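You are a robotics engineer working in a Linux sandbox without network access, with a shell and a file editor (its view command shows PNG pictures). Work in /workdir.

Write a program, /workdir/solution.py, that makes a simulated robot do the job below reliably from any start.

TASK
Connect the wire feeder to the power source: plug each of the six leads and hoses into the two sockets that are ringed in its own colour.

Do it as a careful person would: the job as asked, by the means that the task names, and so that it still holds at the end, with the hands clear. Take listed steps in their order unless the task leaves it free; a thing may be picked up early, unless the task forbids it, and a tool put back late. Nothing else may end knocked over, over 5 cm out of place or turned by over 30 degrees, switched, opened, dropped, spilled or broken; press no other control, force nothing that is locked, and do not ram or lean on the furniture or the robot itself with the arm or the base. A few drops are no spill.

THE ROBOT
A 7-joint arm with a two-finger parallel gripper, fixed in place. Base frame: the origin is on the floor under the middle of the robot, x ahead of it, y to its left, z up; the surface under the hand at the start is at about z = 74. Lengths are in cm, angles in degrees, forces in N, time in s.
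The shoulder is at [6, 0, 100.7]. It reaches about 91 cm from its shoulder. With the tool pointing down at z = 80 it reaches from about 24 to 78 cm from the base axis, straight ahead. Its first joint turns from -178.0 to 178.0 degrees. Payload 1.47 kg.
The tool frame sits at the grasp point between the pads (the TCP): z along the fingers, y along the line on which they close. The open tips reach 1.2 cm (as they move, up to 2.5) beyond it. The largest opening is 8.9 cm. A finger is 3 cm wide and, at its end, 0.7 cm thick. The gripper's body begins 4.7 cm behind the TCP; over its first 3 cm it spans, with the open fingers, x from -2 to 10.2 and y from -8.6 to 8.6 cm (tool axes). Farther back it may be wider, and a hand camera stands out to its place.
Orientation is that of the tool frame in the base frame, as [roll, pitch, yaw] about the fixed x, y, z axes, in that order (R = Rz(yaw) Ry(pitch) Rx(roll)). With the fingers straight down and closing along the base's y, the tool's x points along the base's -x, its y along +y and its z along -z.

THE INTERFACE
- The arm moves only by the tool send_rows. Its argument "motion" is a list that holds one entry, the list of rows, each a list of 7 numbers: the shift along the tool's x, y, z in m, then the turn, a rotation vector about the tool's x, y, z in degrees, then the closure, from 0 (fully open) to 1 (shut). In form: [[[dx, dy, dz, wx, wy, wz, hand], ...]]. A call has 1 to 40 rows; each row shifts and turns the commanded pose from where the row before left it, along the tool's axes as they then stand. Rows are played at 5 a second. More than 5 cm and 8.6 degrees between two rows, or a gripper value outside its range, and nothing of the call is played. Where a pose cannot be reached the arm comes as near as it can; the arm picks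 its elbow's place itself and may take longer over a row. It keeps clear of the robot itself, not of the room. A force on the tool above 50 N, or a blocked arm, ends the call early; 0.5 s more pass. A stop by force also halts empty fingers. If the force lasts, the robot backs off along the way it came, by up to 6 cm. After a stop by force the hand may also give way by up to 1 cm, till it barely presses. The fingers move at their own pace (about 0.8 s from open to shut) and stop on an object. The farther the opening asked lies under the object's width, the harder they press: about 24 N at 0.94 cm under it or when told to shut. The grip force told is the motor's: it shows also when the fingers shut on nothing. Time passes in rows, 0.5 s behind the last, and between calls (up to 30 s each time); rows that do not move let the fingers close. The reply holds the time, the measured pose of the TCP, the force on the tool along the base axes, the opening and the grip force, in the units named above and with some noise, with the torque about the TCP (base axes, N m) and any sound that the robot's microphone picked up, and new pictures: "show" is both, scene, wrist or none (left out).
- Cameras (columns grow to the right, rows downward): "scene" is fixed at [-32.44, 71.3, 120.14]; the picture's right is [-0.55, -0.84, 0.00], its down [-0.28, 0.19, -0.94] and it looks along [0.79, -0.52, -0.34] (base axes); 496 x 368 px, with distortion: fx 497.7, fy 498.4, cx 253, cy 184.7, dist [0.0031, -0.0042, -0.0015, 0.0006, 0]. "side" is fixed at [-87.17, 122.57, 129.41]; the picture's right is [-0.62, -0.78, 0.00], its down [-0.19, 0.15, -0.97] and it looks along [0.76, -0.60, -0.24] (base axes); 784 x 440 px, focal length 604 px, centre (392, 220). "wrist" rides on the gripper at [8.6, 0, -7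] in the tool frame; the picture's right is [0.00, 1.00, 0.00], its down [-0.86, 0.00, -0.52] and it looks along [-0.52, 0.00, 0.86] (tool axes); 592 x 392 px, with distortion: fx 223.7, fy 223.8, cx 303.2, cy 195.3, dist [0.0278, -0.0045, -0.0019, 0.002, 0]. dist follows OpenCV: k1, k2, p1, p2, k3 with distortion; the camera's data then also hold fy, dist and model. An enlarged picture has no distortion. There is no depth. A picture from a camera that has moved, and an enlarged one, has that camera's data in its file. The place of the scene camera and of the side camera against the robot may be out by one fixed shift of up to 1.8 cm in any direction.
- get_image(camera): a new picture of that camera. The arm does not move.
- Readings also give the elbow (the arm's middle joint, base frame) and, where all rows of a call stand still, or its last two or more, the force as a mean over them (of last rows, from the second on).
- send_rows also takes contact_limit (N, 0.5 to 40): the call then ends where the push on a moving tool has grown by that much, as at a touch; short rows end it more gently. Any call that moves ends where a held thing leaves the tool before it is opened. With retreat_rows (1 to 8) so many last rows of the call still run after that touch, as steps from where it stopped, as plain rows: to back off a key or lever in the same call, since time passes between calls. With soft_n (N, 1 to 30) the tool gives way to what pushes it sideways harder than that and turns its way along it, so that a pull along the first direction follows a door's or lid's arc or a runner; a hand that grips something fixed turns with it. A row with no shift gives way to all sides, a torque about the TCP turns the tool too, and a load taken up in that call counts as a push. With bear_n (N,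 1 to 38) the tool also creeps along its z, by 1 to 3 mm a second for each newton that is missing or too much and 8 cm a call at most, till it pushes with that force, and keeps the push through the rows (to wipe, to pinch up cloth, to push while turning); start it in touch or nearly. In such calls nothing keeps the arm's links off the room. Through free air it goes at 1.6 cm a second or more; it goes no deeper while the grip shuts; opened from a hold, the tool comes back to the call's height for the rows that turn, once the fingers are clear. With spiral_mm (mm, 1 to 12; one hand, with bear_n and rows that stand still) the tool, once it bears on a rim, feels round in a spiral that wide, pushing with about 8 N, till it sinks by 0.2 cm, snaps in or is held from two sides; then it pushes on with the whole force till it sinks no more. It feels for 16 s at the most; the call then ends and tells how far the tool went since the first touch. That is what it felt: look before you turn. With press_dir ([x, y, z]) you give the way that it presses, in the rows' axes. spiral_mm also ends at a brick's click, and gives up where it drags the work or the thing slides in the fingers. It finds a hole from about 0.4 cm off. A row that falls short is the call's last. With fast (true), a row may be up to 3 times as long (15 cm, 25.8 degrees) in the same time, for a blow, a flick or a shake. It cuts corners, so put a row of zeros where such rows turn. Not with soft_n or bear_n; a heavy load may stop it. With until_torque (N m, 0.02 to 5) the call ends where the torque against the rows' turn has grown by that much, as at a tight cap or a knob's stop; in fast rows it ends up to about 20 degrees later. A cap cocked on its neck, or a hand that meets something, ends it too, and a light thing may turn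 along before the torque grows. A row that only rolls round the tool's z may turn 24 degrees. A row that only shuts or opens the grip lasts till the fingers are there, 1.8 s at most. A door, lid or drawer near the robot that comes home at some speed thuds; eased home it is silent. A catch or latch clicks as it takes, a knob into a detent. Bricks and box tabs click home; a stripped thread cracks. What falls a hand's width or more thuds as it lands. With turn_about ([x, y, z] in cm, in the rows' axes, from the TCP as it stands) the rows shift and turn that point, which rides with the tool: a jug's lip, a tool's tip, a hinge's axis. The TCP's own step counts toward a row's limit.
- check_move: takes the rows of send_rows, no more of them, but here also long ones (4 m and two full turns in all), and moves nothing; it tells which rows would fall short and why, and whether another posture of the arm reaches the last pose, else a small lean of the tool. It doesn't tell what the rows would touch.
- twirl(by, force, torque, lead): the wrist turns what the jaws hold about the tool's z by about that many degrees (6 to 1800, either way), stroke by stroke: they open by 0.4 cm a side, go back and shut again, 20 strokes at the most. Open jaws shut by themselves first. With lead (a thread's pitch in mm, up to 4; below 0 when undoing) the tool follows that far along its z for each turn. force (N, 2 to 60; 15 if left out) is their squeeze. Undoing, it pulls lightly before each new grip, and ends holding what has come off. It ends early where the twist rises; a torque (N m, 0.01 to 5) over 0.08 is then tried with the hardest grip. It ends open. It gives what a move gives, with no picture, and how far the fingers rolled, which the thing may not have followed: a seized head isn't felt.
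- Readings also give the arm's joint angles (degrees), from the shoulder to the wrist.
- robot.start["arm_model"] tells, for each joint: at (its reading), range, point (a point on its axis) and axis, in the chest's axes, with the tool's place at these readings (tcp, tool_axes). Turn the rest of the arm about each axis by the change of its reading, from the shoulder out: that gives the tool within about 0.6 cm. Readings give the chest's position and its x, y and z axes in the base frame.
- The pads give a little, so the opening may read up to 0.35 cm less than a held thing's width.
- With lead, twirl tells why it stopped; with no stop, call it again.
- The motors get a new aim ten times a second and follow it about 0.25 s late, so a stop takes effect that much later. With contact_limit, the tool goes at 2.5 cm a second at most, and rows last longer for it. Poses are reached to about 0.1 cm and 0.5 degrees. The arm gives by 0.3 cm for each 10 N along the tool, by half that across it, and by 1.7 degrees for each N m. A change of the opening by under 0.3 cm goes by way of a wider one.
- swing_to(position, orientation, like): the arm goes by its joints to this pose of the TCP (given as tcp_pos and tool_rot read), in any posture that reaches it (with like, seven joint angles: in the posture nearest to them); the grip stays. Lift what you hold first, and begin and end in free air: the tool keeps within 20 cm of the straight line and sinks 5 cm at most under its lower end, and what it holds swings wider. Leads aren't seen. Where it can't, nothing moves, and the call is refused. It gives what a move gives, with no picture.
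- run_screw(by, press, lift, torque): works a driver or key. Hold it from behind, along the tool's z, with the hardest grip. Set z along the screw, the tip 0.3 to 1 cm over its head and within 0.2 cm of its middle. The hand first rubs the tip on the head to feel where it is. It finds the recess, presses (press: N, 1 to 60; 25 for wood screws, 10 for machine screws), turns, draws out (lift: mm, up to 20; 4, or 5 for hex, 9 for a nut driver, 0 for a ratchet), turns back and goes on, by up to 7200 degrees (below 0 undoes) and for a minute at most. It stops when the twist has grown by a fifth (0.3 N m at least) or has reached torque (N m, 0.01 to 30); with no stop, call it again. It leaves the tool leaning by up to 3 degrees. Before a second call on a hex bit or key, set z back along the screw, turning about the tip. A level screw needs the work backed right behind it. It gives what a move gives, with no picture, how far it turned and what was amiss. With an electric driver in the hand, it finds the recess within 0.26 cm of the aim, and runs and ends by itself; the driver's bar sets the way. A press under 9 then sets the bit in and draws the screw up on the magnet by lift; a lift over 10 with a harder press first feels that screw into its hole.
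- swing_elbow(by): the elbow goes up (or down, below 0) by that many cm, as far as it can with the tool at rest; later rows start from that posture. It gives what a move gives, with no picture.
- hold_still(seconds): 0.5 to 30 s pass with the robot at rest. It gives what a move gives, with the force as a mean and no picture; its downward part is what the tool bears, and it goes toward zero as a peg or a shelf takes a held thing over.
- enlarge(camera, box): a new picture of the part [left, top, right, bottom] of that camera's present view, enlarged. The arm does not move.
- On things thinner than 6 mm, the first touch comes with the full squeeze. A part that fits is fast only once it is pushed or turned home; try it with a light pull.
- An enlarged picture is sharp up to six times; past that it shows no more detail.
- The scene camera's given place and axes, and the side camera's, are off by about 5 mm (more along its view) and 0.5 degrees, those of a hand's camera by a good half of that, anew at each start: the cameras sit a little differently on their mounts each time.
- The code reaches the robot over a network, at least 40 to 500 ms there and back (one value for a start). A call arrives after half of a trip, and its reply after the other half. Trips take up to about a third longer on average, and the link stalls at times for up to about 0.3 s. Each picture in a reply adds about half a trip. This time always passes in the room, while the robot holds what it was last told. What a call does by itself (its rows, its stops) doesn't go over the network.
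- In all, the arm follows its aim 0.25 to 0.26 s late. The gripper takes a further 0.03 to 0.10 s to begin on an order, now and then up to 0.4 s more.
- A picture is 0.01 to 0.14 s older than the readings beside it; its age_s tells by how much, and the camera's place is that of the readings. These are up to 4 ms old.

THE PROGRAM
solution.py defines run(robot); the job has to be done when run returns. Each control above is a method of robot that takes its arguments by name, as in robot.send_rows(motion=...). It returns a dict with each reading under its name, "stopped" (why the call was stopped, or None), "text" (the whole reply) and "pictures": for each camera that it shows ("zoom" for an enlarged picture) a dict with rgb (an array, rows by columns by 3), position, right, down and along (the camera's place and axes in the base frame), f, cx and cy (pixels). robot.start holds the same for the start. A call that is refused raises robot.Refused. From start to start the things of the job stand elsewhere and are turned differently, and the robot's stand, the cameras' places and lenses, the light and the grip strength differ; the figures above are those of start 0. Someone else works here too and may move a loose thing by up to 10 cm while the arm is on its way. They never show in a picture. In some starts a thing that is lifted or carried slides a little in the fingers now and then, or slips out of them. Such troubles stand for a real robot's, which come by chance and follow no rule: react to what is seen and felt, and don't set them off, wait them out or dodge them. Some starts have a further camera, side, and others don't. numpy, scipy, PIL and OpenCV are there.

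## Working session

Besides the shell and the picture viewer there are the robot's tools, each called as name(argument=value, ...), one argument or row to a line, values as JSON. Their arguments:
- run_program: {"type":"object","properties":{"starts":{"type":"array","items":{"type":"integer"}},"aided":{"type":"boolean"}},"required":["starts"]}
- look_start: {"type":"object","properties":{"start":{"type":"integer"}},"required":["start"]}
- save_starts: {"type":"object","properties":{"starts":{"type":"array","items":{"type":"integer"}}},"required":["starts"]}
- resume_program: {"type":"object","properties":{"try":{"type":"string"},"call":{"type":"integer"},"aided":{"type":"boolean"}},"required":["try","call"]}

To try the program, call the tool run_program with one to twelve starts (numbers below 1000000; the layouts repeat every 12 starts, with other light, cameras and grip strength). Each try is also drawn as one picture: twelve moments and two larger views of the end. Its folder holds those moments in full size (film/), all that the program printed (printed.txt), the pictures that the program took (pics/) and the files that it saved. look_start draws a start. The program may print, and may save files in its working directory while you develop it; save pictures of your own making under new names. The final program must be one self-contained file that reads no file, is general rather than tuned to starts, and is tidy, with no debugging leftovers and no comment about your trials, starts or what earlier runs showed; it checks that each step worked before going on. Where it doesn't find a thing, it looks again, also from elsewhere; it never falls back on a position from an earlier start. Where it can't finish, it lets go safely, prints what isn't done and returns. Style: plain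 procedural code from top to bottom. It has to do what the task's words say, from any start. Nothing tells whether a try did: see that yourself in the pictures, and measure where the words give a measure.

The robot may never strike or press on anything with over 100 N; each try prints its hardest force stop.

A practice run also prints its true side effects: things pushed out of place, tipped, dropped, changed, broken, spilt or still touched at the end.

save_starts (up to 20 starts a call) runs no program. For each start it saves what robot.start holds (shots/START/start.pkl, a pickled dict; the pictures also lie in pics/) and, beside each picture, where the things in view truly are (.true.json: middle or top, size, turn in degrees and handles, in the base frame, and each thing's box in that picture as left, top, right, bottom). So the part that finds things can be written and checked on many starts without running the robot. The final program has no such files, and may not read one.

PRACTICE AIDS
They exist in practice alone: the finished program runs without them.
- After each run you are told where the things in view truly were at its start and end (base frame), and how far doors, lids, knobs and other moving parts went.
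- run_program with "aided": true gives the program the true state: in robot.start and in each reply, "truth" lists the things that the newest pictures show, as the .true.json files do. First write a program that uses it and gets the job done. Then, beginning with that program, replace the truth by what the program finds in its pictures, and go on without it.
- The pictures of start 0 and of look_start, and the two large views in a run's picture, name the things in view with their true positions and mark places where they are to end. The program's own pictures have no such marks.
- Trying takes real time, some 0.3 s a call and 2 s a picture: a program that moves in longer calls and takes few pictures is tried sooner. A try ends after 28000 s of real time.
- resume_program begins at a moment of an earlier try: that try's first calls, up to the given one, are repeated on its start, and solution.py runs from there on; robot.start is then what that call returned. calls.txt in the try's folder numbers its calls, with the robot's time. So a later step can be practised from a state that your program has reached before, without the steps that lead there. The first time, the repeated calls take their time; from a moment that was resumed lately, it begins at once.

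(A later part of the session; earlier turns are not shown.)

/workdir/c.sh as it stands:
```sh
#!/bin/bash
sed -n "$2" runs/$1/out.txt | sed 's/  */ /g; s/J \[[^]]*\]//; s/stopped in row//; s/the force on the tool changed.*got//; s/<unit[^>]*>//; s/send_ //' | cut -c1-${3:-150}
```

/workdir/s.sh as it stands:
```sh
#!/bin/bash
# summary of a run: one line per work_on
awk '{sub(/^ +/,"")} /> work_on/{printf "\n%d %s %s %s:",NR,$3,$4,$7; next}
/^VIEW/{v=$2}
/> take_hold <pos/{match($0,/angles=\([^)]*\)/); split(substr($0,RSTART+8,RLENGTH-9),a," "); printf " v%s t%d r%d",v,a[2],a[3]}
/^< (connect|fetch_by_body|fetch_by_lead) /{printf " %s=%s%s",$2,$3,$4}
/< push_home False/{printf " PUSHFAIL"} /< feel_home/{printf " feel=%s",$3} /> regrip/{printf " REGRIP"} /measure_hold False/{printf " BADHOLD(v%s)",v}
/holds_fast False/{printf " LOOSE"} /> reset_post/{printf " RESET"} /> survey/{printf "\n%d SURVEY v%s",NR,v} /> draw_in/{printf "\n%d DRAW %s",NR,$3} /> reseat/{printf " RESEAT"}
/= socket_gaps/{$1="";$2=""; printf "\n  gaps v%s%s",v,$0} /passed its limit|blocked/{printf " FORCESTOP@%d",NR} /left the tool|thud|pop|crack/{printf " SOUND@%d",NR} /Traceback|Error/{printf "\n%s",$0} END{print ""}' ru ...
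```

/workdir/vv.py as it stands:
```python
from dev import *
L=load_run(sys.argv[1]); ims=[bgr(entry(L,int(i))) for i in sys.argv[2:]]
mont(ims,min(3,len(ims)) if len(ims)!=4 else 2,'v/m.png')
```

run_program(
  starts=[240,242,243,244,245,246,247,248,250,251],
  aided=true,
)

```text
start 240: the program ran to its end; ended at 3260 s after 857 calls; force stops 0; side effects: link black lead source on the floor; link black lead feeder is still touched; picture: runs/027_start240/film.png
truly, at the start (base frame, cm): black weld lead middle [37.1, 7.2, 74.5]; black plug middle [30.6, 39.7, 75.0], turned 16.0 degrees; black plug middle [38.5, -25.9, 74.9], turned -3.0 degrees; green gas hose middle [33.6, 17.1, 74.4]; green plug middle [33.4, 50.3, 74.9], turned 0.0 degrees; green plug middle [35.6, -15.8, 74.9], turned 14.0 degrees; blue water hose middle [45.8, -4.5, 74.5]; blue plug middle [40.2, 27.7, 74.9], turned -1.0 degrees; blue plug middle [52.7, -36.7, 74.9], turned 9.0 degrees; red water hose middle [44.1, 17.7, 74.5]; red plug middle [45.4, 50.8, 74.9], turned -1.0 degrees; red plug middle [44.2, -15.3, 74.9], turned 9.0 degrees; yellow motor lead middle [47.5, 7.3, 74.4]; yellow plug middle [46.6, 40.2, 74.9], turned 1.0 degrees; yellow plug middle [48.0, -25.6, 74.9], turned 5.0 degrees; purple sensor lead middle [50.7, 19.9, 74.4]
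truly, at the end (base frame, cm): black weld lead middle [19.0, -23.3, 6.3]; black plug middle [32.6, -52.1, 0.9], turned 30.0 degrees; black plug middle [9.4, 6.4, 14.9], turned 17.0 degrees; green gas hose middle [39.1, 18.7, 76.3]; green plug middle [55.4, 37.8, 78.8], turned -79.0 degrees; green plug middle [53.4, 3.0, 78.8], turned 92.0 degrees; blue water hose middle [44.4, 6.9, 76.5]; blue plug middle [55.3, 32.8, 78.8], turned 91.0 degrees; blue plug middle [54.4, -16.9, 78.8], turned 85.0 degrees; red water hose middle [43.4, 15.4, 76.0]; red plug middle [55.3, 27.9, 78.8], turned -92.0 degrees; red plug middle [53.8, -7.0, 78.7], turned 94.0 degrees; yellow motor lead middle [43.6, 1.5, 75.7]; yellow plug middle [55.1, 22.8, 78.8], turned -90.0 degrees; yellow plug middle [54.5, -22.0, 78.8], turned 94.0 degrees; purple sensor lead middle [32.4, 16.5, 64.9]
scrambled 4 until 330.8
Not done: the black lead is not fully plugged into the left unit.
Not done: the black lead is not fully plugged into the right unit.
Not done: the purple lead is not fully plugged into the right unit.
real 5018 s, clock 3260, setbacks ['pur:fetch_by_body', 'gre:insert', 'pur:fetch_by_body', 'blu:inspect', 'pur:connect', 'pur:fetch_by_body', 'pur:fetch_by_lead']

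start 242: the program ran to its end; ended at 1015 s after 360 calls; force stops 0; side effects: none; picture: runs/027_start242/film.png
truly, at the start (base frame, cm): black weld lead middle [43.5, -24.2, 74.4]; black plug middle [43.4, 9.1, 74.9], turned 0.0 degrees; black plug middle [43.8, -57.5, 74.9], turned 0.0 degrees; green gas hose middle [47.1, -8.1, 74.4]; green plug middle [46.6, 25.1, 74.9], turned 1.0 degrees; green plug middle [47.5, -41.3, 74.9], turned 1.0 degrees; blue water hose middle [50.9, -21.0, 74.4]; blue plug middle [52.3, 12.2, 74.9], turned -3.0 degrees; blue plug middle [49.4, -54.1, 74.9], turned -3.0 degrees; red water hose middle [54.5, -6.5, 74.4]; red plug middle [56.0, 26.7, 74.9], turned -3.0 degrees; red plug middle [53.0, -39.7, 74.9], turned -3.0 degrees; yellow motor lead middle [58.1, -23.7, 74.4]; yellow plug middle [59.2, 9.4, 74.9], turned -2.0 degrees; yellow plug middle [56.9, -56.8, 74.9], turned -2.0 degrees; purple sensor lead middle [62.5, -15.7, 74.4]
truly, at the end (base frame, cm): black weld lead middle [53.9, -4.2, 76.8]; black plug middle [68.5, 17.2, 78.8], turned -90.0 degrees; black plug middle [67.0, -26.9, 78.7], turned 81.0 degrees; green gas hose middle [53.9, -8.2, 76.0]; green plug middle [68.4, 12.2, 78.8], turned -90.0 degrees; green plug middle [67.7, -22.0, 78.8], turned 82.0 degrees; blue water hose middle [54.6, -15.5, 76.2]; blue plug middle [68.4, 7.2, 78.7], turned -89.0 degrees; blue plug middle [64.5, -41.6, 78.7], turned 79.0 degrees; red water hose middle [54.1, -10.5, 75.8]; red plug middle [68.4, 2.3, 78.8], turned -91.0 degrees; red plug middle [66.1, -31.8, 78.8], turned 81.0 degrees; yellow motor lead middle [53.8, -23.0, 77.6]; yellow plug middle [68.3, -2.8, 78.8], turned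 -91.0 degrees; yellow plug middle [63.6, -46.6, 78.8], turned 110.0 degrees; purple sensor lead middle [59.0, -15.0, 75.7]
scrambled 4 until 282.3
real 1166 s, clock 1014, setbacks ['pur:fetch_by_body', 'yel:insert', 'yel:fetch_by_body']

start 243: the program ran to its end; ended at 962 s after 365 calls; force stops 0; side effects: none; picture: runs/027_start243/film.png
truly, at the start (base frame, cm): black weld lead middle [38.2, 6.8, 74.4]; black plug middle [38.8, 40.1, 74.9], turned -1.0 degrees; black plug middle [37.8, -26.5, 74.9], turned -1.0 degrees; green gas hose middle [43.1, 13.3, 74.4]; green plug middle [44.2, 46.5, 74.9], turned -2.0 degrees; green plug middle [41.9, -19.9, 74.9], turned -2.0 degrees; blue water hose middle [46.5, -4.0, 74.4]; blue plug middle [47.1, 29.2, 74.9], turned -1.0 degrees; blue plug middle [46.0, -37.2, 74.9], turned -1.0 degrees; red water hose middle [61.9, 22.6, 74.4]; red plug middle [65.9, 55.5, 74.9], turned -14.0 degrees; red plug middle [59.0, -10.5, 74.9], turned -6.0 degrees; yellow motor lead middle [52.6, 9.1, 74.4]; yellow plug middle [53.0, 42.2, 74.9], turned -1.0 degrees; yellow plug middle [52.2, -24.0, 74.9], turned -1.0 degrees; purple sensor lead middle [57.4, 10.0, 74.4]
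truly, at the end (base frame, cm): black weld lead middle [47.9, 13.5, 76.0]; black plug middle [59.5, 37.5, 78.7], turned -89.0 degrees; black plug middle [62.0, -7.2, 78.8], turned 95.0 degrees; green gas hose middle [46.2, 11.4, 76.7]; green plug middle [59.4, 32.6, 78.8], turned -90.0 degrees; green plug middle [61.4, -2.2, 78.8], turned 96.0 degrees; blue water hose middle [50.8, 2.5, 75.9]; blue plug middle [59.3, 27.6, 78.7], turned -92.0 degrees; blue plug middle [63.3, -22.1, 78.7], turned 96.0 degrees; red water hose middle [51.3, 11.9, 76.6]; red plug middle [59.2, 22.6, 78.9], turned -90.0 degrees; red plug middle [62.3, -12.1, 78.7], turned 138.0 degrees; yellow motor lead middle [51.9, -2.9, 76.0]; yellow plug middle [59.1, 17.6, 78.8], turned -90.0 degrees; yellow plug middle [63.7, -27.1, 78.7], turned -14.0 degrees; purple sensor lead middle [50.6, 3.7, 76.2]
scrambled 4 until 259.2
real 1215 s, clock 962, setbacks ['red:fetch_by_body', 'pur:fetch_by_body', 'bla:fetch_by_lead', 'red:fetch_by_body']

start 244: the program ran to its end; ended at 1281 s after 439 calls; force stops 0; side effects: none; picture: runs/027_start244/film.png
truly, at the start (base frame, cm): black weld lead middle [34.9, 21.5, 74.4]; black plug middle [10.9, 44.6, 74.9], turned 46.0 degrees; black plug middle [59.1, -1.5, 74.9], turned 47.0 degrees; green gas hose middle [28.8, 30.5, 74.4]; green plug middle [4.7, 53.3, 74.9], turned 45.0 degrees; green plug middle [55.7, 11.7, 74.9], turned 67.0 degrees; blue water hose middle [45.4, 26.2, 74.7]; blue plug middle [31.1, 55.8, 74.9], turned 23.0 degrees; blue plug middle [66.6, 1.9, 74.9], turned 58.0 degrees; red water hose middle [30.8, 32.6, 74.4]; red plug middle [8.0, 56.4, 74.9], turned 43.0 degrees; red plug middle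 [57.7, 14.1, 74.9], turned 65.0 degrees; yellow motor lead middle [46.6, 30.5, 74.4]; yellow plug middle [22.9, 53.5, 74.9], turned 46.0 degrees; yellow plug middle [70.4, 7.4, 74.9], turned 46.0 degrees; purple sensor lead middle [43.9, 38.8, 74.4]
truly, at the end (base frame, cm): black weld lead middle [30.5, 37.3, 76.3]; black plug middle [24.4, 62.2, 78.8], turned -41.0 degrees; black plug middle [56.0, 31.9, 78.8], turned 131.0 degrees; green gas hose middle [30.3, 35.6, 75.6]; green plug middle [28.1, 58.9, 78.7], turned -41.0 degrees; green plug middle [52.7, 35.6, 78.7], turned 132.0 degrees; blue water hose middle [41.3, 29.2, 75.9]; blue plug middle [31.9, 55.6, 78.7], turned -41.0 degrees; blue plug middle [65.8, 20.6, 78.8], turned 131.0 degrees; red water hose middle [38.1, 34.7, 76.6]; red plug middle [35.6, 52.3, 78.9], turned -39.0 degrees; red plug middle [59.2, 28.0, 78.8], turned 133.0 degrees; yellow motor lead middle [44.9, 28.5, 75.6]; yellow plug middle [39.3, 49.0, 78.8], turned -42.0 degrees; yellow plug middle [69.0, 16.7, 78.7], turned 131.0 degrees; purple sensor lead middle [42.2, 29.7, 75.7]
scrambled 4 until 290.5
real 1526 s, clock 1281, setbacks ['blu:fetch_by_lead', 'pur:fetch_by_body', 'pur:fetch_by_body', 'yel:fetch_by_body', 'blu:connect', 'blu:fetch_by_body', 'bla:inspect', 'blu:fetch_by_lead']

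start 245: the program ran to its end; ended at 1035 s after 358 calls; force stops 0; side effects: none; picture: runs/027_start245/film.png
truly, at the start (base frame, cm): black weld lead middle [36.6, -1.4, 74.4]; black plug middle [36.6, 31.9, 74.9], turned 0.0 degrees; black plug middle [36.8, -34.7, 74.9], turned 0.0 degrees; green gas hose middle [41.8, 10.8, 74.4]; green plug middle [40.6, 44.0, 74.9], turned 2.0 degrees; green plug middle [43.0, -22.3, 74.9], turned 2.0 degrees; blue water hose middle [58.2, -10.7, 74.5]; blue plug middle [59.1, 22.3, 74.9], turned -8.0 degrees; blue plug middle [58.5, -43.8, 74.9], turned -1.0 degrees; red water hose middle [48.4, 7.4, 74.4]; red plug middle [48.6, 40.6, 74.9], turned 0.0 degrees; red plug middle [48.2, -25.7, 74.9], turned 0.0 degrees; yellow motor lead middle [51.5, -1.1, 74.4]; yellow plug middle [51.8, 32.0, 74.9], turned -1.0 degrees; yellow plug middle [51.1, -34.2, 74.9], turned -1.0 degrees; purple sensor lead middle [59.8, 7.4, 74.4]
truly, at the end (base frame, cm): black weld lead middle [47.8, 12.6, 76.2]; black plug middle [64.3, 33.5, 78.8], turned -88.0 degrees; black plug middle [58.6, -9.3, 78.8], turned 88.0 degrees; green gas hose middle [45.7, 13.2, 76.2]; green plug middle [64.3, 28.5, 78.7], turned -88.0 degrees; green plug middle [58.6, -4.3, 78.7], turned 88.0 degrees; blue water hose middle [50.0, -0.8, 75.8]; blue plug middle [64.4, 23.4, 78.7], turned -88.0 degrees; blue plug middle [58.1, -24.3, 78.8], turned 88.0 degrees; red water hose middle [46.1, 3.9, 76.0]; red plug middle [64.5, 18.5, 78.8], turned -89.0 degrees; red plug middle [58.3, -14.3, 78.8], turned 89.0 degrees; yellow motor lead middle [50.1, -5.0, 75.5]; yellow plug middle [64.5, 13.5, 78.8], turned -89.0 degrees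; yellow plug middle [57.9, -29.3, 78.8], turned 88.0 degrees; purple sensor lead middle [46.4, -0.6, 76.0]
scrambled 4 until 311.8
real 1148 s, clock 1035, setbacks ['pur:fetch_by_body', 'pur:fetch_by_body', 'blu:fetch_by_body']

start 246: the program ran to its end; ended at 1175 s after 387 calls; force stops 1, the hardest at 57 N; side effects: none; picture: runs/027_start246/film.png
truly, at the start (base frame, cm): black weld lead middle [40.1, -19.1, 74.4]; black plug middle [37.7, 14.1, 74.9], turned 4.0 degrees; black plug middle [42.5, -52.3, 74.9], turned 4.0 degrees; green gas hose middle [45.5, -3.9, 74.7]; green plug middle [42.6, 28.2, 74.9], turned 0.0 degrees; green plug middle [62.6, -28.8, 74.9], turned 62.0 degrees; blue water hose middle [46.0, -27.3, 74.4]; blue plug middle [44.7, 5.8, 74.9], turned 6.0 degrees; blue plug middle [46.5, -60.6, 74.9], turned 1.0 degrees; red water hose middle [50.1, -8.9, 74.4]; red plug middle [49.9, 24.3, 74.9], turned 0.0 degrees; red plug middle [50.3, -42.1, 74.9], turned 0.0 degrees; yellow motor lead middle [57.3, -23.4, 74.5]; yellow plug middle [47.4, 6.4, 74.9], turned 41.0 degrees; yellow plug middle [57.4, -56.2, 74.9], turned -2.0 degrees; purple sensor lead middle [58.2, -11.4, 74.4]
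truly, at the end (base frame, cm): black weld lead middle [50.2, -4.2, 76.2]; black plug middle [63.0, 16.8, 78.8], turned -86.0 degrees; black plug middle [65.2, -27.1, 78.8], turned 76.0 degrees; green gas hose middle [55.5, -5.2, 78.7]; green plug middle [66.2, -22.2, 78.7], turned -103.0 degrees; green plug middle [63.2, 11.7, 78.8], turned 95.0 degrees; blue water hose middle [50.8, -17.6, 76.7]; blue plug middle [63.5, 6.8, 78.8], turned -86.0 degrees; blue plug middle [61.9, -41.7, 78.7], turned 79.0 degrees; red water hose middle [54.7, -12.3, 76.7]; red plug middle [64.0, -31.9, 78.7], turned -160.0 degrees; red plug middle [63.9, 1.7, 78.7], turned -171.0 degrees; yellow motor lead middle [50.3, -22.8, 76.1]; yellow plug middle [64.1, -3.2, 78.8], turned -66.0 degrees; yellow plug middle [60.7, -46.6, 78.8], turned 76.0 degrees; purple sensor lead middle [56.9, -21.3, 77.0]
scrambled 4 until 311.2
real 1592 s, clock 1175, setbacks ['yel:fetch_by_body', 'pur:fetch_by_lead', 'pur:fetch_by_body']

start 247: the program ran to its end; ended at 1474 s after 516 calls; force stops 0; side effects: link black lead source on the floor; link black lead feeder is still touched; picture: runs/027_start247/film.png
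truly, at the start (base frame, cm): black weld lead middle [37.6, -16.3, 74.4]; black plug middle [36.6, 17.0, 74.9], turned 2.0 degrees; black plug middle [38.7, -49.6, 74.9], turned 2.0 degrees; green gas hose middle [44.8, 3.4, 74.4]; green plug middle [47.0, 36.5, 74.9], turned -5.0 degrees; green plug middle [41.9, -29.5, 74.9], turned -1.0 degrees; blue water hose middle [43.1, -4.2, 74.5]; blue plug middle [42.6, 28.3, 74.9], turned -8.0 degrees; blue plug middle [44.5, -36.7, 74.9], turned -12.0 degrees; red water hose middle [51.6, -4.1, 74.4]; red plug middle [53.0, 29.1, 74.9], turned -3.0 degrees; red plug middle [50.1, -37.3, 74.9], turned -3.0 degrees; yellow motor lead middle [55.4, -23.9, 74.4]; yellow plug middle [60.8, 8.7, 74.9], turned -9.0 degrees; yellow plug middle [50.1, -56.6, 74.9], turned -9.0 degrees; purple sensor lead middle [61.3, -2.9, 74.4]
truly, at the end (base frame, cm): black weld lead middle [32.0, -5.4, 3.5]; black plug middle [38.9, -29.7, 0.9], turned -14.0 degrees; black plug middle [12.3, -7.3, 15.8], turned 141.0 degrees; green gas hose middle [52.0, -0.9, 76.1]; green plug middle [67.6, 17.5, 78.8], turned -90.0 degrees; green plug middle [66.6, -14.3, 78.8], turned 90.0 degrees; blue water hose middle [55.1, -10.8, 76.2]; blue plug middle [67.6, 12.5, 78.8], turned -91.0 degrees; blue plug middle [67.0, -34.3, 78.8], turned 90.0 degrees; red water hose middle [52.0, -6.4, 75.9]; red plug middle [67.5, 7.6, 78.7], turned -91.0 degrees; red plug middle [66.8, -24.3, 78.8], turned 91.0 degrees; yellow motor lead middle [53.7, -19.2, 75.7]; yellow plug middle [67.2, 2.6, 78.8], turned -91.0 degrees; yellow plug middle [67.0, -39.4, 78.7], turned 91.0 degrees; purple sensor lead middle [53.6, -10.6, 76.0]
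scrambled 4 until 295.3
Not done: the black lead is not fully plugged into the left unit.
Not done: the black lead is not fully plugged into the right unit.
real 2632 s, clock 1474, setbacks ['pur:fetch_by_body', 'bla:inspect']

start 248: the program ran to its end; ended at 1140 s after 375 calls; force stops 0; side effects: none; picture: runs/027_start248/film.png
truly, at the start (base frame, cm): black weld lead middle [45.5, -17.4, 74.4]; black plug middle [43.5, 15.8, 74.9], turned 4.0 degrees; black plug middle [47.7, -50.7, 74.9], turned 4.0 degrees; green gas hose middle [49.7, 0.9, 74.4]; green plug middle [50.8, 34.1, 74.9], turned -2.0 degrees; green plug middle [48.6, -32.3, 74.9], turned -2.0 degrees; blue water hose middle [58.2, -14.6, 74.5]; blue plug middle [52.0, 18.0, 74.9], turned 7.0 degrees; blue plug middle [64.4, -47.1, 74.9], turned 11.0 degrees; red water hose middle [55.7, 2.6, 74.5]; red plug middle [54.9, 35.7, 74.9], turned -1.0 degrees; red plug middle [54.7, -30.5, 74.9], turned -4.0 degrees; yellow motor lead middle [58.7, -11.8, 74.4]; yellow plug middle [59.9, 21.3, 74.9], turned -3.0 degrees; yellow plug middle [57.3, -44.8, 74.9], turned -3.0 degrees; purple sensor lead middle [62.5, 4.2, 74.4]
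truly, at the end (base frame, cm): black weld lead middle [56.0, 3.4, 76.5]; black plug middle [68.5, 26.8, 78.8], turned -85.0 degrees; black plug middle [70.3, -15.5, 78.8], turned 82.0 degrees; green gas hose middle [55.3, 1.9, 76.8]; green plug middle [68.8, 21.8, 78.8], turned -85.0 degrees; green plug middle [71.0, -10.5, 78.8], turned 82.0 degrees; blue water hose middle [55.5, -5.9, 76.8]; blue plug middle [69.1, 16.8, 78.7], turned -85.0 degrees; blue plug middle [68.1, -30.3, 78.8], turned 81.0 degrees; red water hose middle [53.4, -3.7, 76.5]; red plug middle [69.5, 11.9, 78.8], turned -86.0 degrees; red plug middle [69.5, -20.4, 78.8], turned 82.0 degrees; yellow motor lead middle [54.8, -12.5, 75.6]; yellow plug middle [69.7, 6.9, 78.7], turned -86.0 degrees; yellow plug middle [67.3, -35.2, 78.8], turned 81.0 degrees; purple sensor lead middle [57.9, -3.4, 76.1]
scrambled 4 until 294.1
real 1207 s, clock 1140, setbacks ['gre:fetch_by_body', 'pur:fetch_by_body', 'pur:fetch_by_lead', 'bla:inspect', 'blu:inspect', 'blu:inspect']

start 250: the program ran to its end; ended at 1130 s after 355 calls; force stops 0; side effects: none; picture: runs/027_start250/film.png
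truly, at the start (base frame, cm): black weld lead middle [44.5, -12.8, 74.4]; black plug middle [43.5, 20.5, 74.9], turned 2.0 degrees; black plug middle [46.0, -46.1, 74.9], turned 5.0 degrees; green gas hose middle [47.2, -4.2, 74.4]; green plug middle [47.6, 29.0, 74.9], turned -1.0 degrees; green plug middle [47.2, -37.4, 74.9], turned 2.0 degrees; blue water hose middle [51.0, -16.6, 74.4]; blue plug middle [51.7, 16.6, 74.9], turned -1.0 degrees; blue plug middle [50.3, -49.8, 74.9], turned -1.0 degrees; red water hose middle [57.8, 4.3, 74.4]; red plug middle [62.0, 37.2, 74.9], turned -7.0 degrees; red plug middle [53.6, -28.7, 74.9], turned -7.0 degrees; yellow motor lead middle [67.5, -13.9, 74.4]; yellow plug middle [69.1, 19.1, 74.9], turned -3.0 degrees; yellow plug middle [65.9, -47.0, 74.9], turned -3.0 degrees; purple sensor lead middle [60.9, -16.2, 74.4]
truly, at the end (base frame, cm): black weld lead middle [56.6, -1.4, 76.0]; black plug middle [71.9, 20.6, 78.8], turned -87.0 degrees; black plug middle [67.7, -23.8, 78.8], turned 90.0 degrees; green gas hose middle [54.2, -1.0, 76.2]; green plug middle [72.0, 15.6, 78.7], turned -88.0 degrees; green plug middle [67.6, -18.9, 78.8], turned 90.0 degrees; blue water hose middle [58.5, -14.0, 76.9]; blue plug middle [72.1, 10.6, 78.8], turned -88.0 degrees; blue plug middle [67.7, -38.9, 78.8], turned 90.0 degrees; red water hose middle [54.7, -10.6, 76.0]; red plug middle [72.2, 5.6, 78.8], turned -89.0 degrees; red plug middle [67.6, -28.8, 78.7], turned 89.0 degrees; yellow motor lead middle [58.8, -20.6, 75.7]; yellow plug middle [72.3, 0.6, 78.8], turned -89.0 degrees; yellow plug middle [67.7, -43.9, 78.8], turned 90.0 degrees; purple sensor lead middle [58.7, -19.7, 76.7]
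scrambled 4 until 292.6
real 1110 s, clock 1130, setbacks ['yel:fetch_by_body', 'yel:fetch_by_body', 'yel:fetch_by_lead', 'yel:fetch_by_body']

start 251: the program ran to its end; ended at 994 s after 334 calls; force stops 0; side effects: none; picture: runs/027_start251/film.png
truly, at the start (base frame, cm): black weld lead middle [37.0, 22.9, 74.4]; black plug middle [13.3, 46.4, 74.9], turned 47.0 degrees; black plug middle [60.3, -0.9, 74.9], turned 44.0 degrees; green gas hose middle [25.7, 38.0, 74.4]; green plug middle [1.2, 60.4, 74.9], turned 47.0 degrees; green plug middle [49.7, 15.0, 74.9], turned 47.0 degrees; blue water hose middle [42.3, 26.5, 74.8]; blue plug middle [13.8, 43.0, 75.0], turned 156.0 degrees; blue plug middle [66.7, 4.4, 74.9], turned 143.0 degrees; red water hose middle [34.2, 34.0, 74.5]; red plug middle [12.7, 58.5, 74.9], turned 29.0 degrees; red plug middle [57.7, 11.1, 74.9], turned 40.0 degrees; yellow motor lead middle [42.7, 38.1, 74.4]; yellow plug middle [19.9, 62.1, 74.9], turned 44.0 degrees; yellow plug middle [65.5, 14.1, 74.9], turned 44.0 degrees; purple sensor lead middle [37.3, 50.8, 74.4]
truly, at the end (base frame, cm): black weld lead middle [32.0, 45.6, 76.5]; black plug middle [24.2, 68.9, 78.8], turned -47.0 degrees; black plug middle [58.3, 42.2, 78.8], turned 134.0 degrees; green gas hose middle [30.4, 43.9, 76.3]; green plug middle [27.4, 65.2, 78.7], turned -48.0 degrees; green plug middle [54.7, 45.6, 78.8], turned 135.0 degrees; blue water hose middle [41.8, 37.6, 76.2]; blue plug middle [30.8, 61.4, 78.7], turned 134.0 degrees; blue plug middle [68.8, 31.5, 78.8], turned -47.0 degrees; red water hose middle [37.5, 38.2, 76.0]; red plug middle [34.1, 57.7, 78.7], turned -49.0 degrees; red plug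 middle [61.8, 38.5, 78.8], turned 135.0 degrees; yellow motor lead middle [44.9, 33.4, 75.7]; yellow plug middle [37.3, 53.9, 78.7], turned -49.0 degrees; yellow plug middle [72.3, 27.9, 78.8], turned 134.0 degrees; purple sensor lead middle [41.1, 38.0, 75.9]
scrambled 4 until 303.1
real 1060 s, clock 994, setbacks ['pur:fetch_by_body', 'pur:fetch_by_body']
```

```bash
cd /workdir; cat tt.py; for s in 240 247; do echo == $s; grep -n "SCRAMBLE\|thud" runs/027_start$s/out.txt | cut -c1-160; python3 tt.py 027_start$s black | head -24; done; grep -n "passed its limit\|blocked" runs/027_start246/out.txt | cut -c1-260; grep -n "SCRAMBLE DONE" runs/027_start246/out.txt
```

```text
from dev import *
L=load_run(sys.argv[1]); c=sys.argv[2]; last=None
for i,e in enumerate(L):
    T=[np.round(t['centre'],0).astype(int).tolist() for t in (e['truth'] or []) if t['name']==c+' plug']
    if T and T!=last: print(i,'c%d'%e['call'],str(T).replace(' ',''),end=' | ')
    last=T or last
print()
== 240
63:SCRAMBLED <blue [47.33,-7.48,76.22] h82 p0 s0.00>
83:.c45 t167 send_ 1  [46.34,34.76,77.9] [81.0,0.0,0.0] F [0.4,-0.8,-0.4] w 3.23 J [22,29,20,114,-15,40,-30]  heard: thud
85:SCRAMBLED <green [46.52,34.7,76.22] h81 p0 s0.00>
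121:SCRAMBLED <green [49.11,21.8,76.22] h-56 p0 s0.00>
143:SCRAMBLED <green [46.42,-9.31,76.22] h-75 p0 s0.00>
144:SCRAMBLE DONE
0 c2 [[31,40,75],[38,-26,75]] | 12 c48 [[34,-52,1],[9,6,15]] | 18 c69 [[33,-52,1],[9,6,15]] | 
== 247
67:SCRAMBLED <green [56.79,-9.37,76.21] h-94 p0 s0.00>
89:SCRAMBLED <black [47.71,-24.33,76.21] h-135 p0 s0.00>
111:SCRAMBLED <green [52.82,23.35,76.21] h21 p0 s0.00>
133:SCRAMBLED <blue [64.35,4.41,76.21] h51 p0 s0.00>
134:SCRAMBLE DONE
235:  .c119 t455 send_ 6 contact [57.82,-12.04,85.95] [-40.0,20.0,0.0] F [-0.3,-0.3,-0.1] w 1.90 J [40,17,-51,129,7,23,27]  heard: thud, thud, thud
0 c4 [[37,17,75],[39,-50,75]] | 12 c50 [[29,6,44],[49,-28,75]] | 32 c122 [[38,-30,1],[12,-7,16]] | 76 c330 [[39,-30,1],[12,-7,16]] | 
684:  .c328 t1023 send_ 15  [55.74,-12.55,87.13] [-28.0,20.0,2.0] F [-1.1,10.2,-4.3] w 3.73 J [23,7,-37,135,2,20,14] STOP stopped in row 7: the force on the tool passed its limit at 57 N (the readings are from after the stop); the commanded pose is now the mea
135:SCRAMBLE DONE
```

```bash
cd /workdir && ./s.sh 027_start247 | head -12 | cut -c1-300; ./c.sh 027_start247 '134,237p' 170 | grep "plugs \|work_on\|survey\|VIEW" | head -50; echo; ./c.sh 027_start246 '664,700p' 170 | grep -v "VIEW\|show"
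```

```text
 RESET RESET RESET v9 t0 r0 v11 t0 r0 v13 t0 r0 v15 t0 r0 
135 SURVEY v15 
153 SURVEY v19 
171 SURVEY v23 
189 purple [64.97,30.17,74.91] s0.69: connect=noroom v29 t10 r0 fetch_by_body=moved 
218 green [58.88,-12.98,74.91] s0.77: v31 t20 r0 SOUND@235 OK 
256 black [49.06,-27.35,74.91] s1.00: RESET pur blu red 
377 purple [60.96,29.81,74.91] s1.00: RESET v45 t20 r0 OK yel gre blu yel red 
599 SURVEY v61 RESET 
622 DRAW black 
623 SURVEY v65 
641 DRAW black 
> survey -16.00
 VIEW 16 call 76
 VIEW 17 call 78
 VIEW 18 call 80
 VIEW 19 call 82
 plugs pur[65,30]0.76 gre[53,23]0.67 red[53,29]0.60
 plugs yel[61,9]0.84 blu[66,5]0.77 pur[65,30]0.76 gre[53,23]0.67 red[53,29]0.60
 plugs bla[49,-27]0.96 blu[45,-35]0.88 gre[59,-13]0.75 yel[61,9]0.84 blu[66,5]0.77 pur[65,30]0.76 gre[53,23]0.67 pur[57,-36]0.65 red[53,29]0.60
 plugs blu[45,-35]0.92 pur[57,-36]0.91 yel[50,-56]0.87 red[50,-37]0.85 bla[49,-27]0.66 yel[61,9]0.84 blu[66,5]0.77 pur[65,30]0.76 gre[59,-13]0.75 gre[53,23]0.67 red[53,29
< survey (view16 view17 view18 view19)
> survey -20.00
 VIEW 20 call 84
 VIEW 21 call 86
 VIEW 22 call 88
 VIEW 23 call 90
 plugs bla[49,-27]0.99 pur[57,-36]0.95 yel[50,-56]0.88 red[50,-37]0.86 blu[45,-35]0.78 yel[61,9]0.84 blu[66,5]0.77 pur[65,30]0.76 gre[59,-13]0.75 gre[53,23]0.67 red[53,29
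 plugs bla[49,-28]0.97 blu[45,-35]0.83 gre[59,-13]0.77 pur[57,-36]0.95 yel[50,-56]0.88 red[50,-37]0.86 yel[61,9]0.84 blu[66,5]0.77 pur[65,30]0.76 gre[53,23]0.67 red[53,29
 plugs yel[61,9]0.84 blu[66,5]0.75 bla[49,-28]0.97 pur[57,-36]0.95 yel[50,-56]0.88 red[50,-37]0.86 blu[45,-35]0.83 gre[59,-13]0.77 pur[65,30]0.76 gre[53,23]0.67 red[53,29
 plugs pur[65,30]0.77 bla[49,-28]0.97 gre[53,23]0.66 pur[57,-36]0.95 yel[50,-56]0.88 red[50,-37]0.86 yel[61,9]0.84 blu[45,-35]0.83 gre[59,-13]0.77 blu[66,5]0.75 red[53,29
< survey (view20 view21 view22 view23)
> survey -12.00
 VIEW 24 call 92
 VIEW 25 call 94
 VIEW 26 call 96
 VIEW 27 call 98
 plugs pur[65,30]0.69 bla[49,-28]0.97 pur[57,-36]0.95 yel[50,-56]0.88 red[50,-37]0.86 yel[61,9]0.84 blu[45,-35]0.83 gre[59,-13]0.77 blu[66,5]0.75 gre[53,23]0.61 red[53,29
 plugs blu[66,5]0.83 yel[61,9]0.82 bla[49,-28]0.97 pur[57,-36]0.95 yel[50,-56]0.88 red[50,-37]0.86 blu[45,-35]0.83 gre[59,-13]0.77 pur[65,30]0.69 gre[53,23]0.61 red[53,29
 plugs bla[49,-27]0.97 blu[45,-35]0.92 gre[59,-13]0.77 pur[57,-36]0.95 yel[50,-56]0.88 red[50,-37]0.86 blu[66,5]0.83 yel[61,9]0.82 pur[65,30]0.69 gre[53,23]0.61 red[53,29
 plugs pur[58,-36]0.94 blu[45,-35]0.92 yel[50,-57]0.88 red[50,-37]0.85 bla[49,-27]0.97 blu[66,5]0.83 yel[61,9]0.82 gre[59,-13]0.77 pur[65,30]0.69 gre[53,23]0.61 red[53,29
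< survey (view24 view25 view26 view27)
> work_on <purple [64.97,30.17,74.91] h84 p0 s0.69>
 VIEW 28 call 100
 plugs pur[65,30]0.81 red[53,29]0.71 bla[49,-27]0.97 pur[58,-36]0.94 blu[45,-35]0.92 yel[50,-57]0.88 red[50,-37]0.85 blu[66,5]0.83 yel[61,9]0.82 gre[59,-13]0.77 gre[53,23
 VIEW 29 call 102
> work_on <green [58.88,-12.98,74.91] h-36 p0 s0.77>
 VIEW 30 call 113
 plugs bla[49,-27]1.00 blu[45,-35]0.96 pur[58,-36]0.93 yel[61,9]0.92 gre[59,-13]0.91 red[50,-37]0.85 blu[66,5]0.82 pur[61,30]1.00 yel[50,-57]0.88 red[53,29]0.71 gre[53,23
 VIEW 31 call 115

 = gap_left 0.43
 > regrip  <colour=yellow middle=[-0.06,0.0,1.96] lean=20.45>
 = gap_left 0.43
 .c320 t1007 1 [63.07,-3.56,80.58] [3.0,19.0,0.0] F [-1.2,-4.1,-1.2] w 2.95  
 .c321 t1009 3 [62.52,-3.29,81.09] [4.0,21.0,-0.0] F [1.0,-3.3,-1.4] w 2.95  
 .c322 t1010 1 [62.43,-3.22,81.1] [3.0,21.0,-0.0] F [-0.6,-1.7,0.3] w 1.85  
 < regrip <colour=yellow middle=[0.02,0.0,2.42] lean=21.30>
 > push_home  <colour=yellow middle=[0.02,0.0,2.42] lean=21.30>
 .c323 t1013 10 contact [63.02,-3.24,80.78] [4.0,21.0,0.0] F [-2.4,-0.3,0.2] w 1.80  STOP  9:  heard: snap
 < push_home True
 > holds_fast 
 .c324 t1014 3 [62.87,-3.29,80.8] [4.0,21.0,-0.0] F [6.4,-0.1,0.1] w 1.80  
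 .c325 t1016 1 [62.89,-3.28,80.86] [4.0,21.0,0.0] F [-2.8,-1.3,-1.7] w 1.80  
 < holds_fast True
 .c326 t1017 1 [63.23,-3.47,81.56] [4.0,22.0,-0.0] F [-1.1,-2.2,-2.6] w 2.90  
 .c327 t1020 4 contact [61.7,-3.35,86.13] [4.0,21.0,-0.0] F [-3.0,-1.6,-4.0] w 2.90  
 < insert True
 < connect plugged in
> work_on <yellow [52.72,-52.54,74.91] h-96 p0 s0.94>
 > inspect <yellow [52.72,-52.54,74.91] h-96 p0 s0.94>
 .c328 t1023 15 [55.74,-12.55,87.13] [-28.0,20.0,2.0] F [-1.1,10.2,-4.3] w 3.73  STOP  7: the force on the tool passed its limit at 57 N (the readings are from after the 
 .c329 t1030 4 contact [54.91,-2.25,85.81] [-29.0,1.0,-0.0] F [-0.2,-0.3,0.2] w 2.89  
 .c330 t1031 1 [54.89,-2.28,85.8] [-29.0,1.0,-0.0] F [-0.9,-1.4,-0.8] w 5.01  
 .c331 t1038 5 contact [54.76,-2.33,99.65] [-29.0,0.0,-0.0] F [1.4,0.2,-0.3] w 5.01  
 .c332 t1056 13 contact [45.7,-42.88,91.92] [-96.0,25.0,-0.0] F [0.0,0.1,0.0] w 2.87  
 plugs yel[50,-56]0.98 blu[45,-44]0.97
 .c334 t1063 4 contact [50.82,-50.04,85.53] [-96.0,20.0,0.0] F [0.0,0.0,0.4] w 2.87  
 = refine_plug <yellow [50.13,-55.81,74.91] h-97 p0 s0.66>
 < inspect (<yellow [50.13,-55.81,74.91] h-97 p0 s1.00> view63)
 > connect <yellow [50.13,-55.81,74.91] h-97 p0 s1.00> view63
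 = hemmed_in False
 > take_hold <position=[50.25,-54.81,76.93] angles=(-96.52 20.00 0.00) opening=2.90 depth=0.80> (1.60 2.05)
 .c336 t1068 3 contact [49.95,-54.8,79.79] [-97.0,20.0,0.0] F [0.0,0.4,-0.6] w 2.87  
 .c337 t1070 8 contact [50.16,-54.82,76.88] [-97.0,20.0,0.0] F [-0.2,-0.6,0.2] w 2.87  
```

```bash
cd /workdir && ./s.sh 027_start240 | cut -c1-260 | awk '/SURVEY/{printf "%s; ",$0; next}{print}' | head -40 | cut -c1-330
```

```text
 RESET RESET v9 t0 r0 v11 t0 r0 SOUND@83 v17 t0 r0 v19 t0 r0 
145 SURVEY v19 ; 163 SURVEY v23 ; 181 SURVEY v27 ; 199 purple [52.07,-13.51,74.92] s0.81: connect=noroom v33 t0 r19 fetch_by_body=moved 
228 green [42.63,-11.84,74.92] s0.92: v35 t20 r0 BADHOLD(v36) connect=putback gre 
299 SURVEY v39 ; 317 SURVEY v43 ; 335 purple [51.21,45.61,74.92] s0.81: connect=noroom v49 t20 r0 fetch_by_body=moved pur 
401 SURVEY v52 RESET ; 423 SURVEY v56 ; 441 SURVEY v60 ; 459 DRAW purple v65 t0 r0 
476 SURVEY v65 RESET ; 498 DRAW purple v70 t0 r0 
515 SURVEY v70 RESET ; 537 DRAW purple v75 t0 r0 
554 SURVEY v75 ; 576 DRAW purple v80 t0 r0 yel gre blu red 
737 blue [45.45,-9.62,74.92] s0.70: yel blu red 
853 SURVEY v103 ; 871 DRAW purple v108 t0 r0 
888 DRAW black 
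889 SURVEY v108 ; 907 DRAW purple v113 t0 r0 
924 DRAW black 
925 SURVEY v113 ; 943 DRAW black 
944 SURVEY v117 ; 962 DRAW black 
963 SURVEY v121 ; 981 DRAW black 
982 SURVEY v125 ; 1000 DRAW black 
  gaps v131  blu:0.10 gre:0.10 bla:None pur:0.20 yel:0.10 red:0.10 
  gaps v133  red:0.10 bla:None gre:0.10 yel:0.10 blu:0.10 pur:None 
1012 SURVEY v133 ; 1030 SURVEY v137 ; 1048 SURVEY v141 ; 1066 DRAW purple v146 t0 r0 
1083 DRAW black 
1084 SURVEY v146 ; 1102 DRAW purple v151 t0 r0 
1119 DRAW black 
1120 SURVEY v151 ; 1138 DRAW purple v156 t0 r0 
1155 DRAW black 
1156 SURVEY v156 ; 1174 DRAW purple v161 t0 r0 
1191 DRAW black 
1192 SURVEY v161 ; 1219 DRAW purple v166 t0 r0 
1236 DRAW black 
1237 SURVEY v166 RESET ; 1259 DRAW purple v171 t0 r0 
1276 DRAW black SOUND@1279 
  gaps v173  blu:0.10 gre:0.10 bla:None pur:None yel:0.10 red:0.10 RESEAT v173 t20 r0 
  gaps v175  blu:0.10 gre:0.10 bla:None pur:None yel:0.15 red:0.10 
  gaps v177  red:0.10 bla:None gre:0.10 yel:0.10 blu:0.05 pur:None 
1306 SURVEY v177 ; 1324 SURVEY v181 pur ; 1379 SURVEY v188 ; 1397 DRAW black 
1398 SURVEY v192 ; 1416 DRAW black 
1417 SURVEY v196 ; 1435 DRAW purple RESET RESET v201 t0 r0 
1463 DRAW black 
1464 SURVEY v201 SOUND@1482 ; 1496 DRAW black 
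1497 purple [44.51,-2.85,74.92] s0.45: v207 t20 r0 connect=missed 
```

```bash
cd /workdir && python3 vv.py 027_start240 52 53 54 62 63 65 67 68 70; ./c.sh 027_start240 '459,475p;498,514p;537,553p' 150 | grep -v "VIEW\|show"
```

```text
> draw_in purple (view61 view62 view63 view64)
 .c226 t796 16 [24.6,16.02,86.24] [10.0,20.0,-0.0] F [-0.1,0.3,0.3] w 2.91  
 = grip_on_lead <position=[30.74,17.13,76.57] angles=(0.00 0.00 0.00) opening=1.70 depth=0.80>
 > take_hold <position=[30.74,17.13,76.57] angles=(0.00 0.00 0.00) opening=1.70 depth=0.80> (0.15 1.30)
 .c228 t799 5 [30.82,17.29,79.55] [-0.0,0.0,-0.0] F [0.3,0.0,0.4] w 1.71  
 .c229 t801 8 contact [30.79,17.3,76.85] [-0.0,-0.0,0.0] F [-0.8,0.1,0.3] w 1.71  
 .c230 t803 1 [30.79,17.3,76.86] [-0.0,-0.0,0.0] F [-0.3,0.3,-0.1] w 0.43  
 < take_hold True
 .c231 t805 4 contact [30.67,17.19,80.73] [-0.0,0.0,0.0] F [-0.5,-0.5,-0.6] w 0.43  
 > put_down [45.5,17.91,74.03] 0.00 0.00
 .c232 t812 7 contact [45.46,18.0,80.9] [-0.0,0.0,-0.0] F [-1.1,-0.2,0.6] w 0.43  
 .c233 t814 2 contact [45.54,17.94,79.06] [0.0,0.0,-0.0] F [-0.7,0.5,0.0] w 0.43  
 .c234 t816 7 contact [45.48,18.11,77.12] [0.0,0.0,-0.0] F [-0.5,-0.3,2.0] w 0.43  STOP  7: 
 .c235 t817 1 [45.47,18.08,77.07] [0.0,0.0,-0.0] F [-1.0,0.5,0.2] w 2.86  
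 .c236 t821 6 contact [45.5,17.93,86.05] [0.0,0.0,-0.0] F [-0.3,-0.8,-1.1] w 2.93  
> draw_in purple (view66 view67 view68 view69)
 .c247 t901 17 contact [24.87,15.62,86.7] [20.0,20.0,0.0] F [1.0,-0.3,0.4] w 2.93  
 = grip_on_lead <position=[30.56,17.51,76.57] angles=(10.00 0.00 0.00) opening=1.70 depth=0.80>
 > take_hold <position=[30.56,17.51,76.57] angles=(10.00 0.00 0.00) opening=1.70 depth=0.80> (0.15 1.30)
 .c249 t907 5 contact [30.58,17.63,79.61] [10.0,0.0,0.0] F [0.6,0.9,-0.1] w 1.71  
 .c250 t910 8 contact [30.61,17.61,76.53] [10.0,0.0,0.0] F [0.2,-0.2,0.5] w 1.71  STOP  8: 
 .c251 t911 1 [30.54,17.65,76.53] [10.0,-0.0,0.0] F [0.1,0.1,0.4] w 0.38  
 < take_hold True
 .c252 t913 4 contact [30.32,17.56,80.56] [10.0,0.0,0.0] F [0.4,0.6,-1.0] w 0.38  
 > put_down [45.5,17.91,74.03] 10.00 0.00
 .c253 t920 8 contact [45.5,17.95,81.15] [10.0,-0.0,0.0] F [-0.1,0.4,0.7] w 0.38  
 .c254 t922 3 contact [45.61,17.89,79.04] [10.0,0.0,-0.0] F [0.0,0.7,0.8] w 0.38  
 .c255 t924 7 contact [45.5,17.85,77.03] [10.0,-0.0,-0.0] F [-0.4,0.1,2.0] w 0.38  STOP  7: 
 .c256 t926 1 [45.45,17.76,77.04] [10.0,-0.0,-0.0] F [0.0,0.4,1.0] w 2.87  
 .c257 t930 6 contact [45.64,17.81,85.96] [10.0,0.0,-0.0] F [-0.9,0.2,0.0] w 2.87  
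> draw_in purple (view71 view72 view73 view74)
 .c268 t1008 13 contact [25.73,18.61,86.7] [-10.0,20.0,0.0] F [-0.2,0.2,0.7] w 2.87  
 = grip_on_lead <position=[30.76,17.29,76.57] angles=(350.00 0.00 0.00) opening=1.70 depth=0.80>
 > take_hold <position=[30.76,17.29,76.57] angles=(350.00 0.00 0.00) opening=1.70 depth=0.80> (0.15 1.30)
 .c270 t1014 4 contact [30.64,17.47,79.71] [-10.0,0.0,-0.0] F [0.3,0.6,0.2] w 1.67  
 .c271 t1016 8 contact [30.69,17.24,76.53] [-10.0,0.0,-0.0] F [-0.9,-0.4,0.0] w 1.67  
 .c272 t1018 1 [30.7,17.24,76.51] [-10.0,-0.0,0.0] F [-0.3,-0.3,-0.9] w 0.40  
 < take_hold True
 .c273 t1020 4 contact [30.67,17.21,80.46] [-10.0,-0.0,0.0] F [0.1,-1.2,0.1] w 0.40  
 > put_down [45.5,17.91,74.03] 350.00 0.00
 .c274 t1027 7 contact [45.4,17.82,81.25] [-10.0,0.0,0.0] F [-0.1,0.0,0.4] w 0.40  
 .c275 t1029 3 contact [45.42,18.06,79.06] [-10.0,0.0,-0.0] F [0.7,-0.2,0.4] w 0.40  
 .c276 t1031 7 contact [45.53,17.99,77.01] [-10.0,0.0,-0.0] F [-0.4,0.2,2.4] w 0.40  STOP  7: 
 .c277 t1032 1 [45.52,18.0,77.03] [-10.0,0.0,-0.0] F [-0.1,0.7,1.1] w 2.88  
 .c278 t1036 6 contact [45.5,17.85,85.97] [-10.0,0.0,-0.0] F [-0.1,-0.5,-1.4] w 2.88  
```

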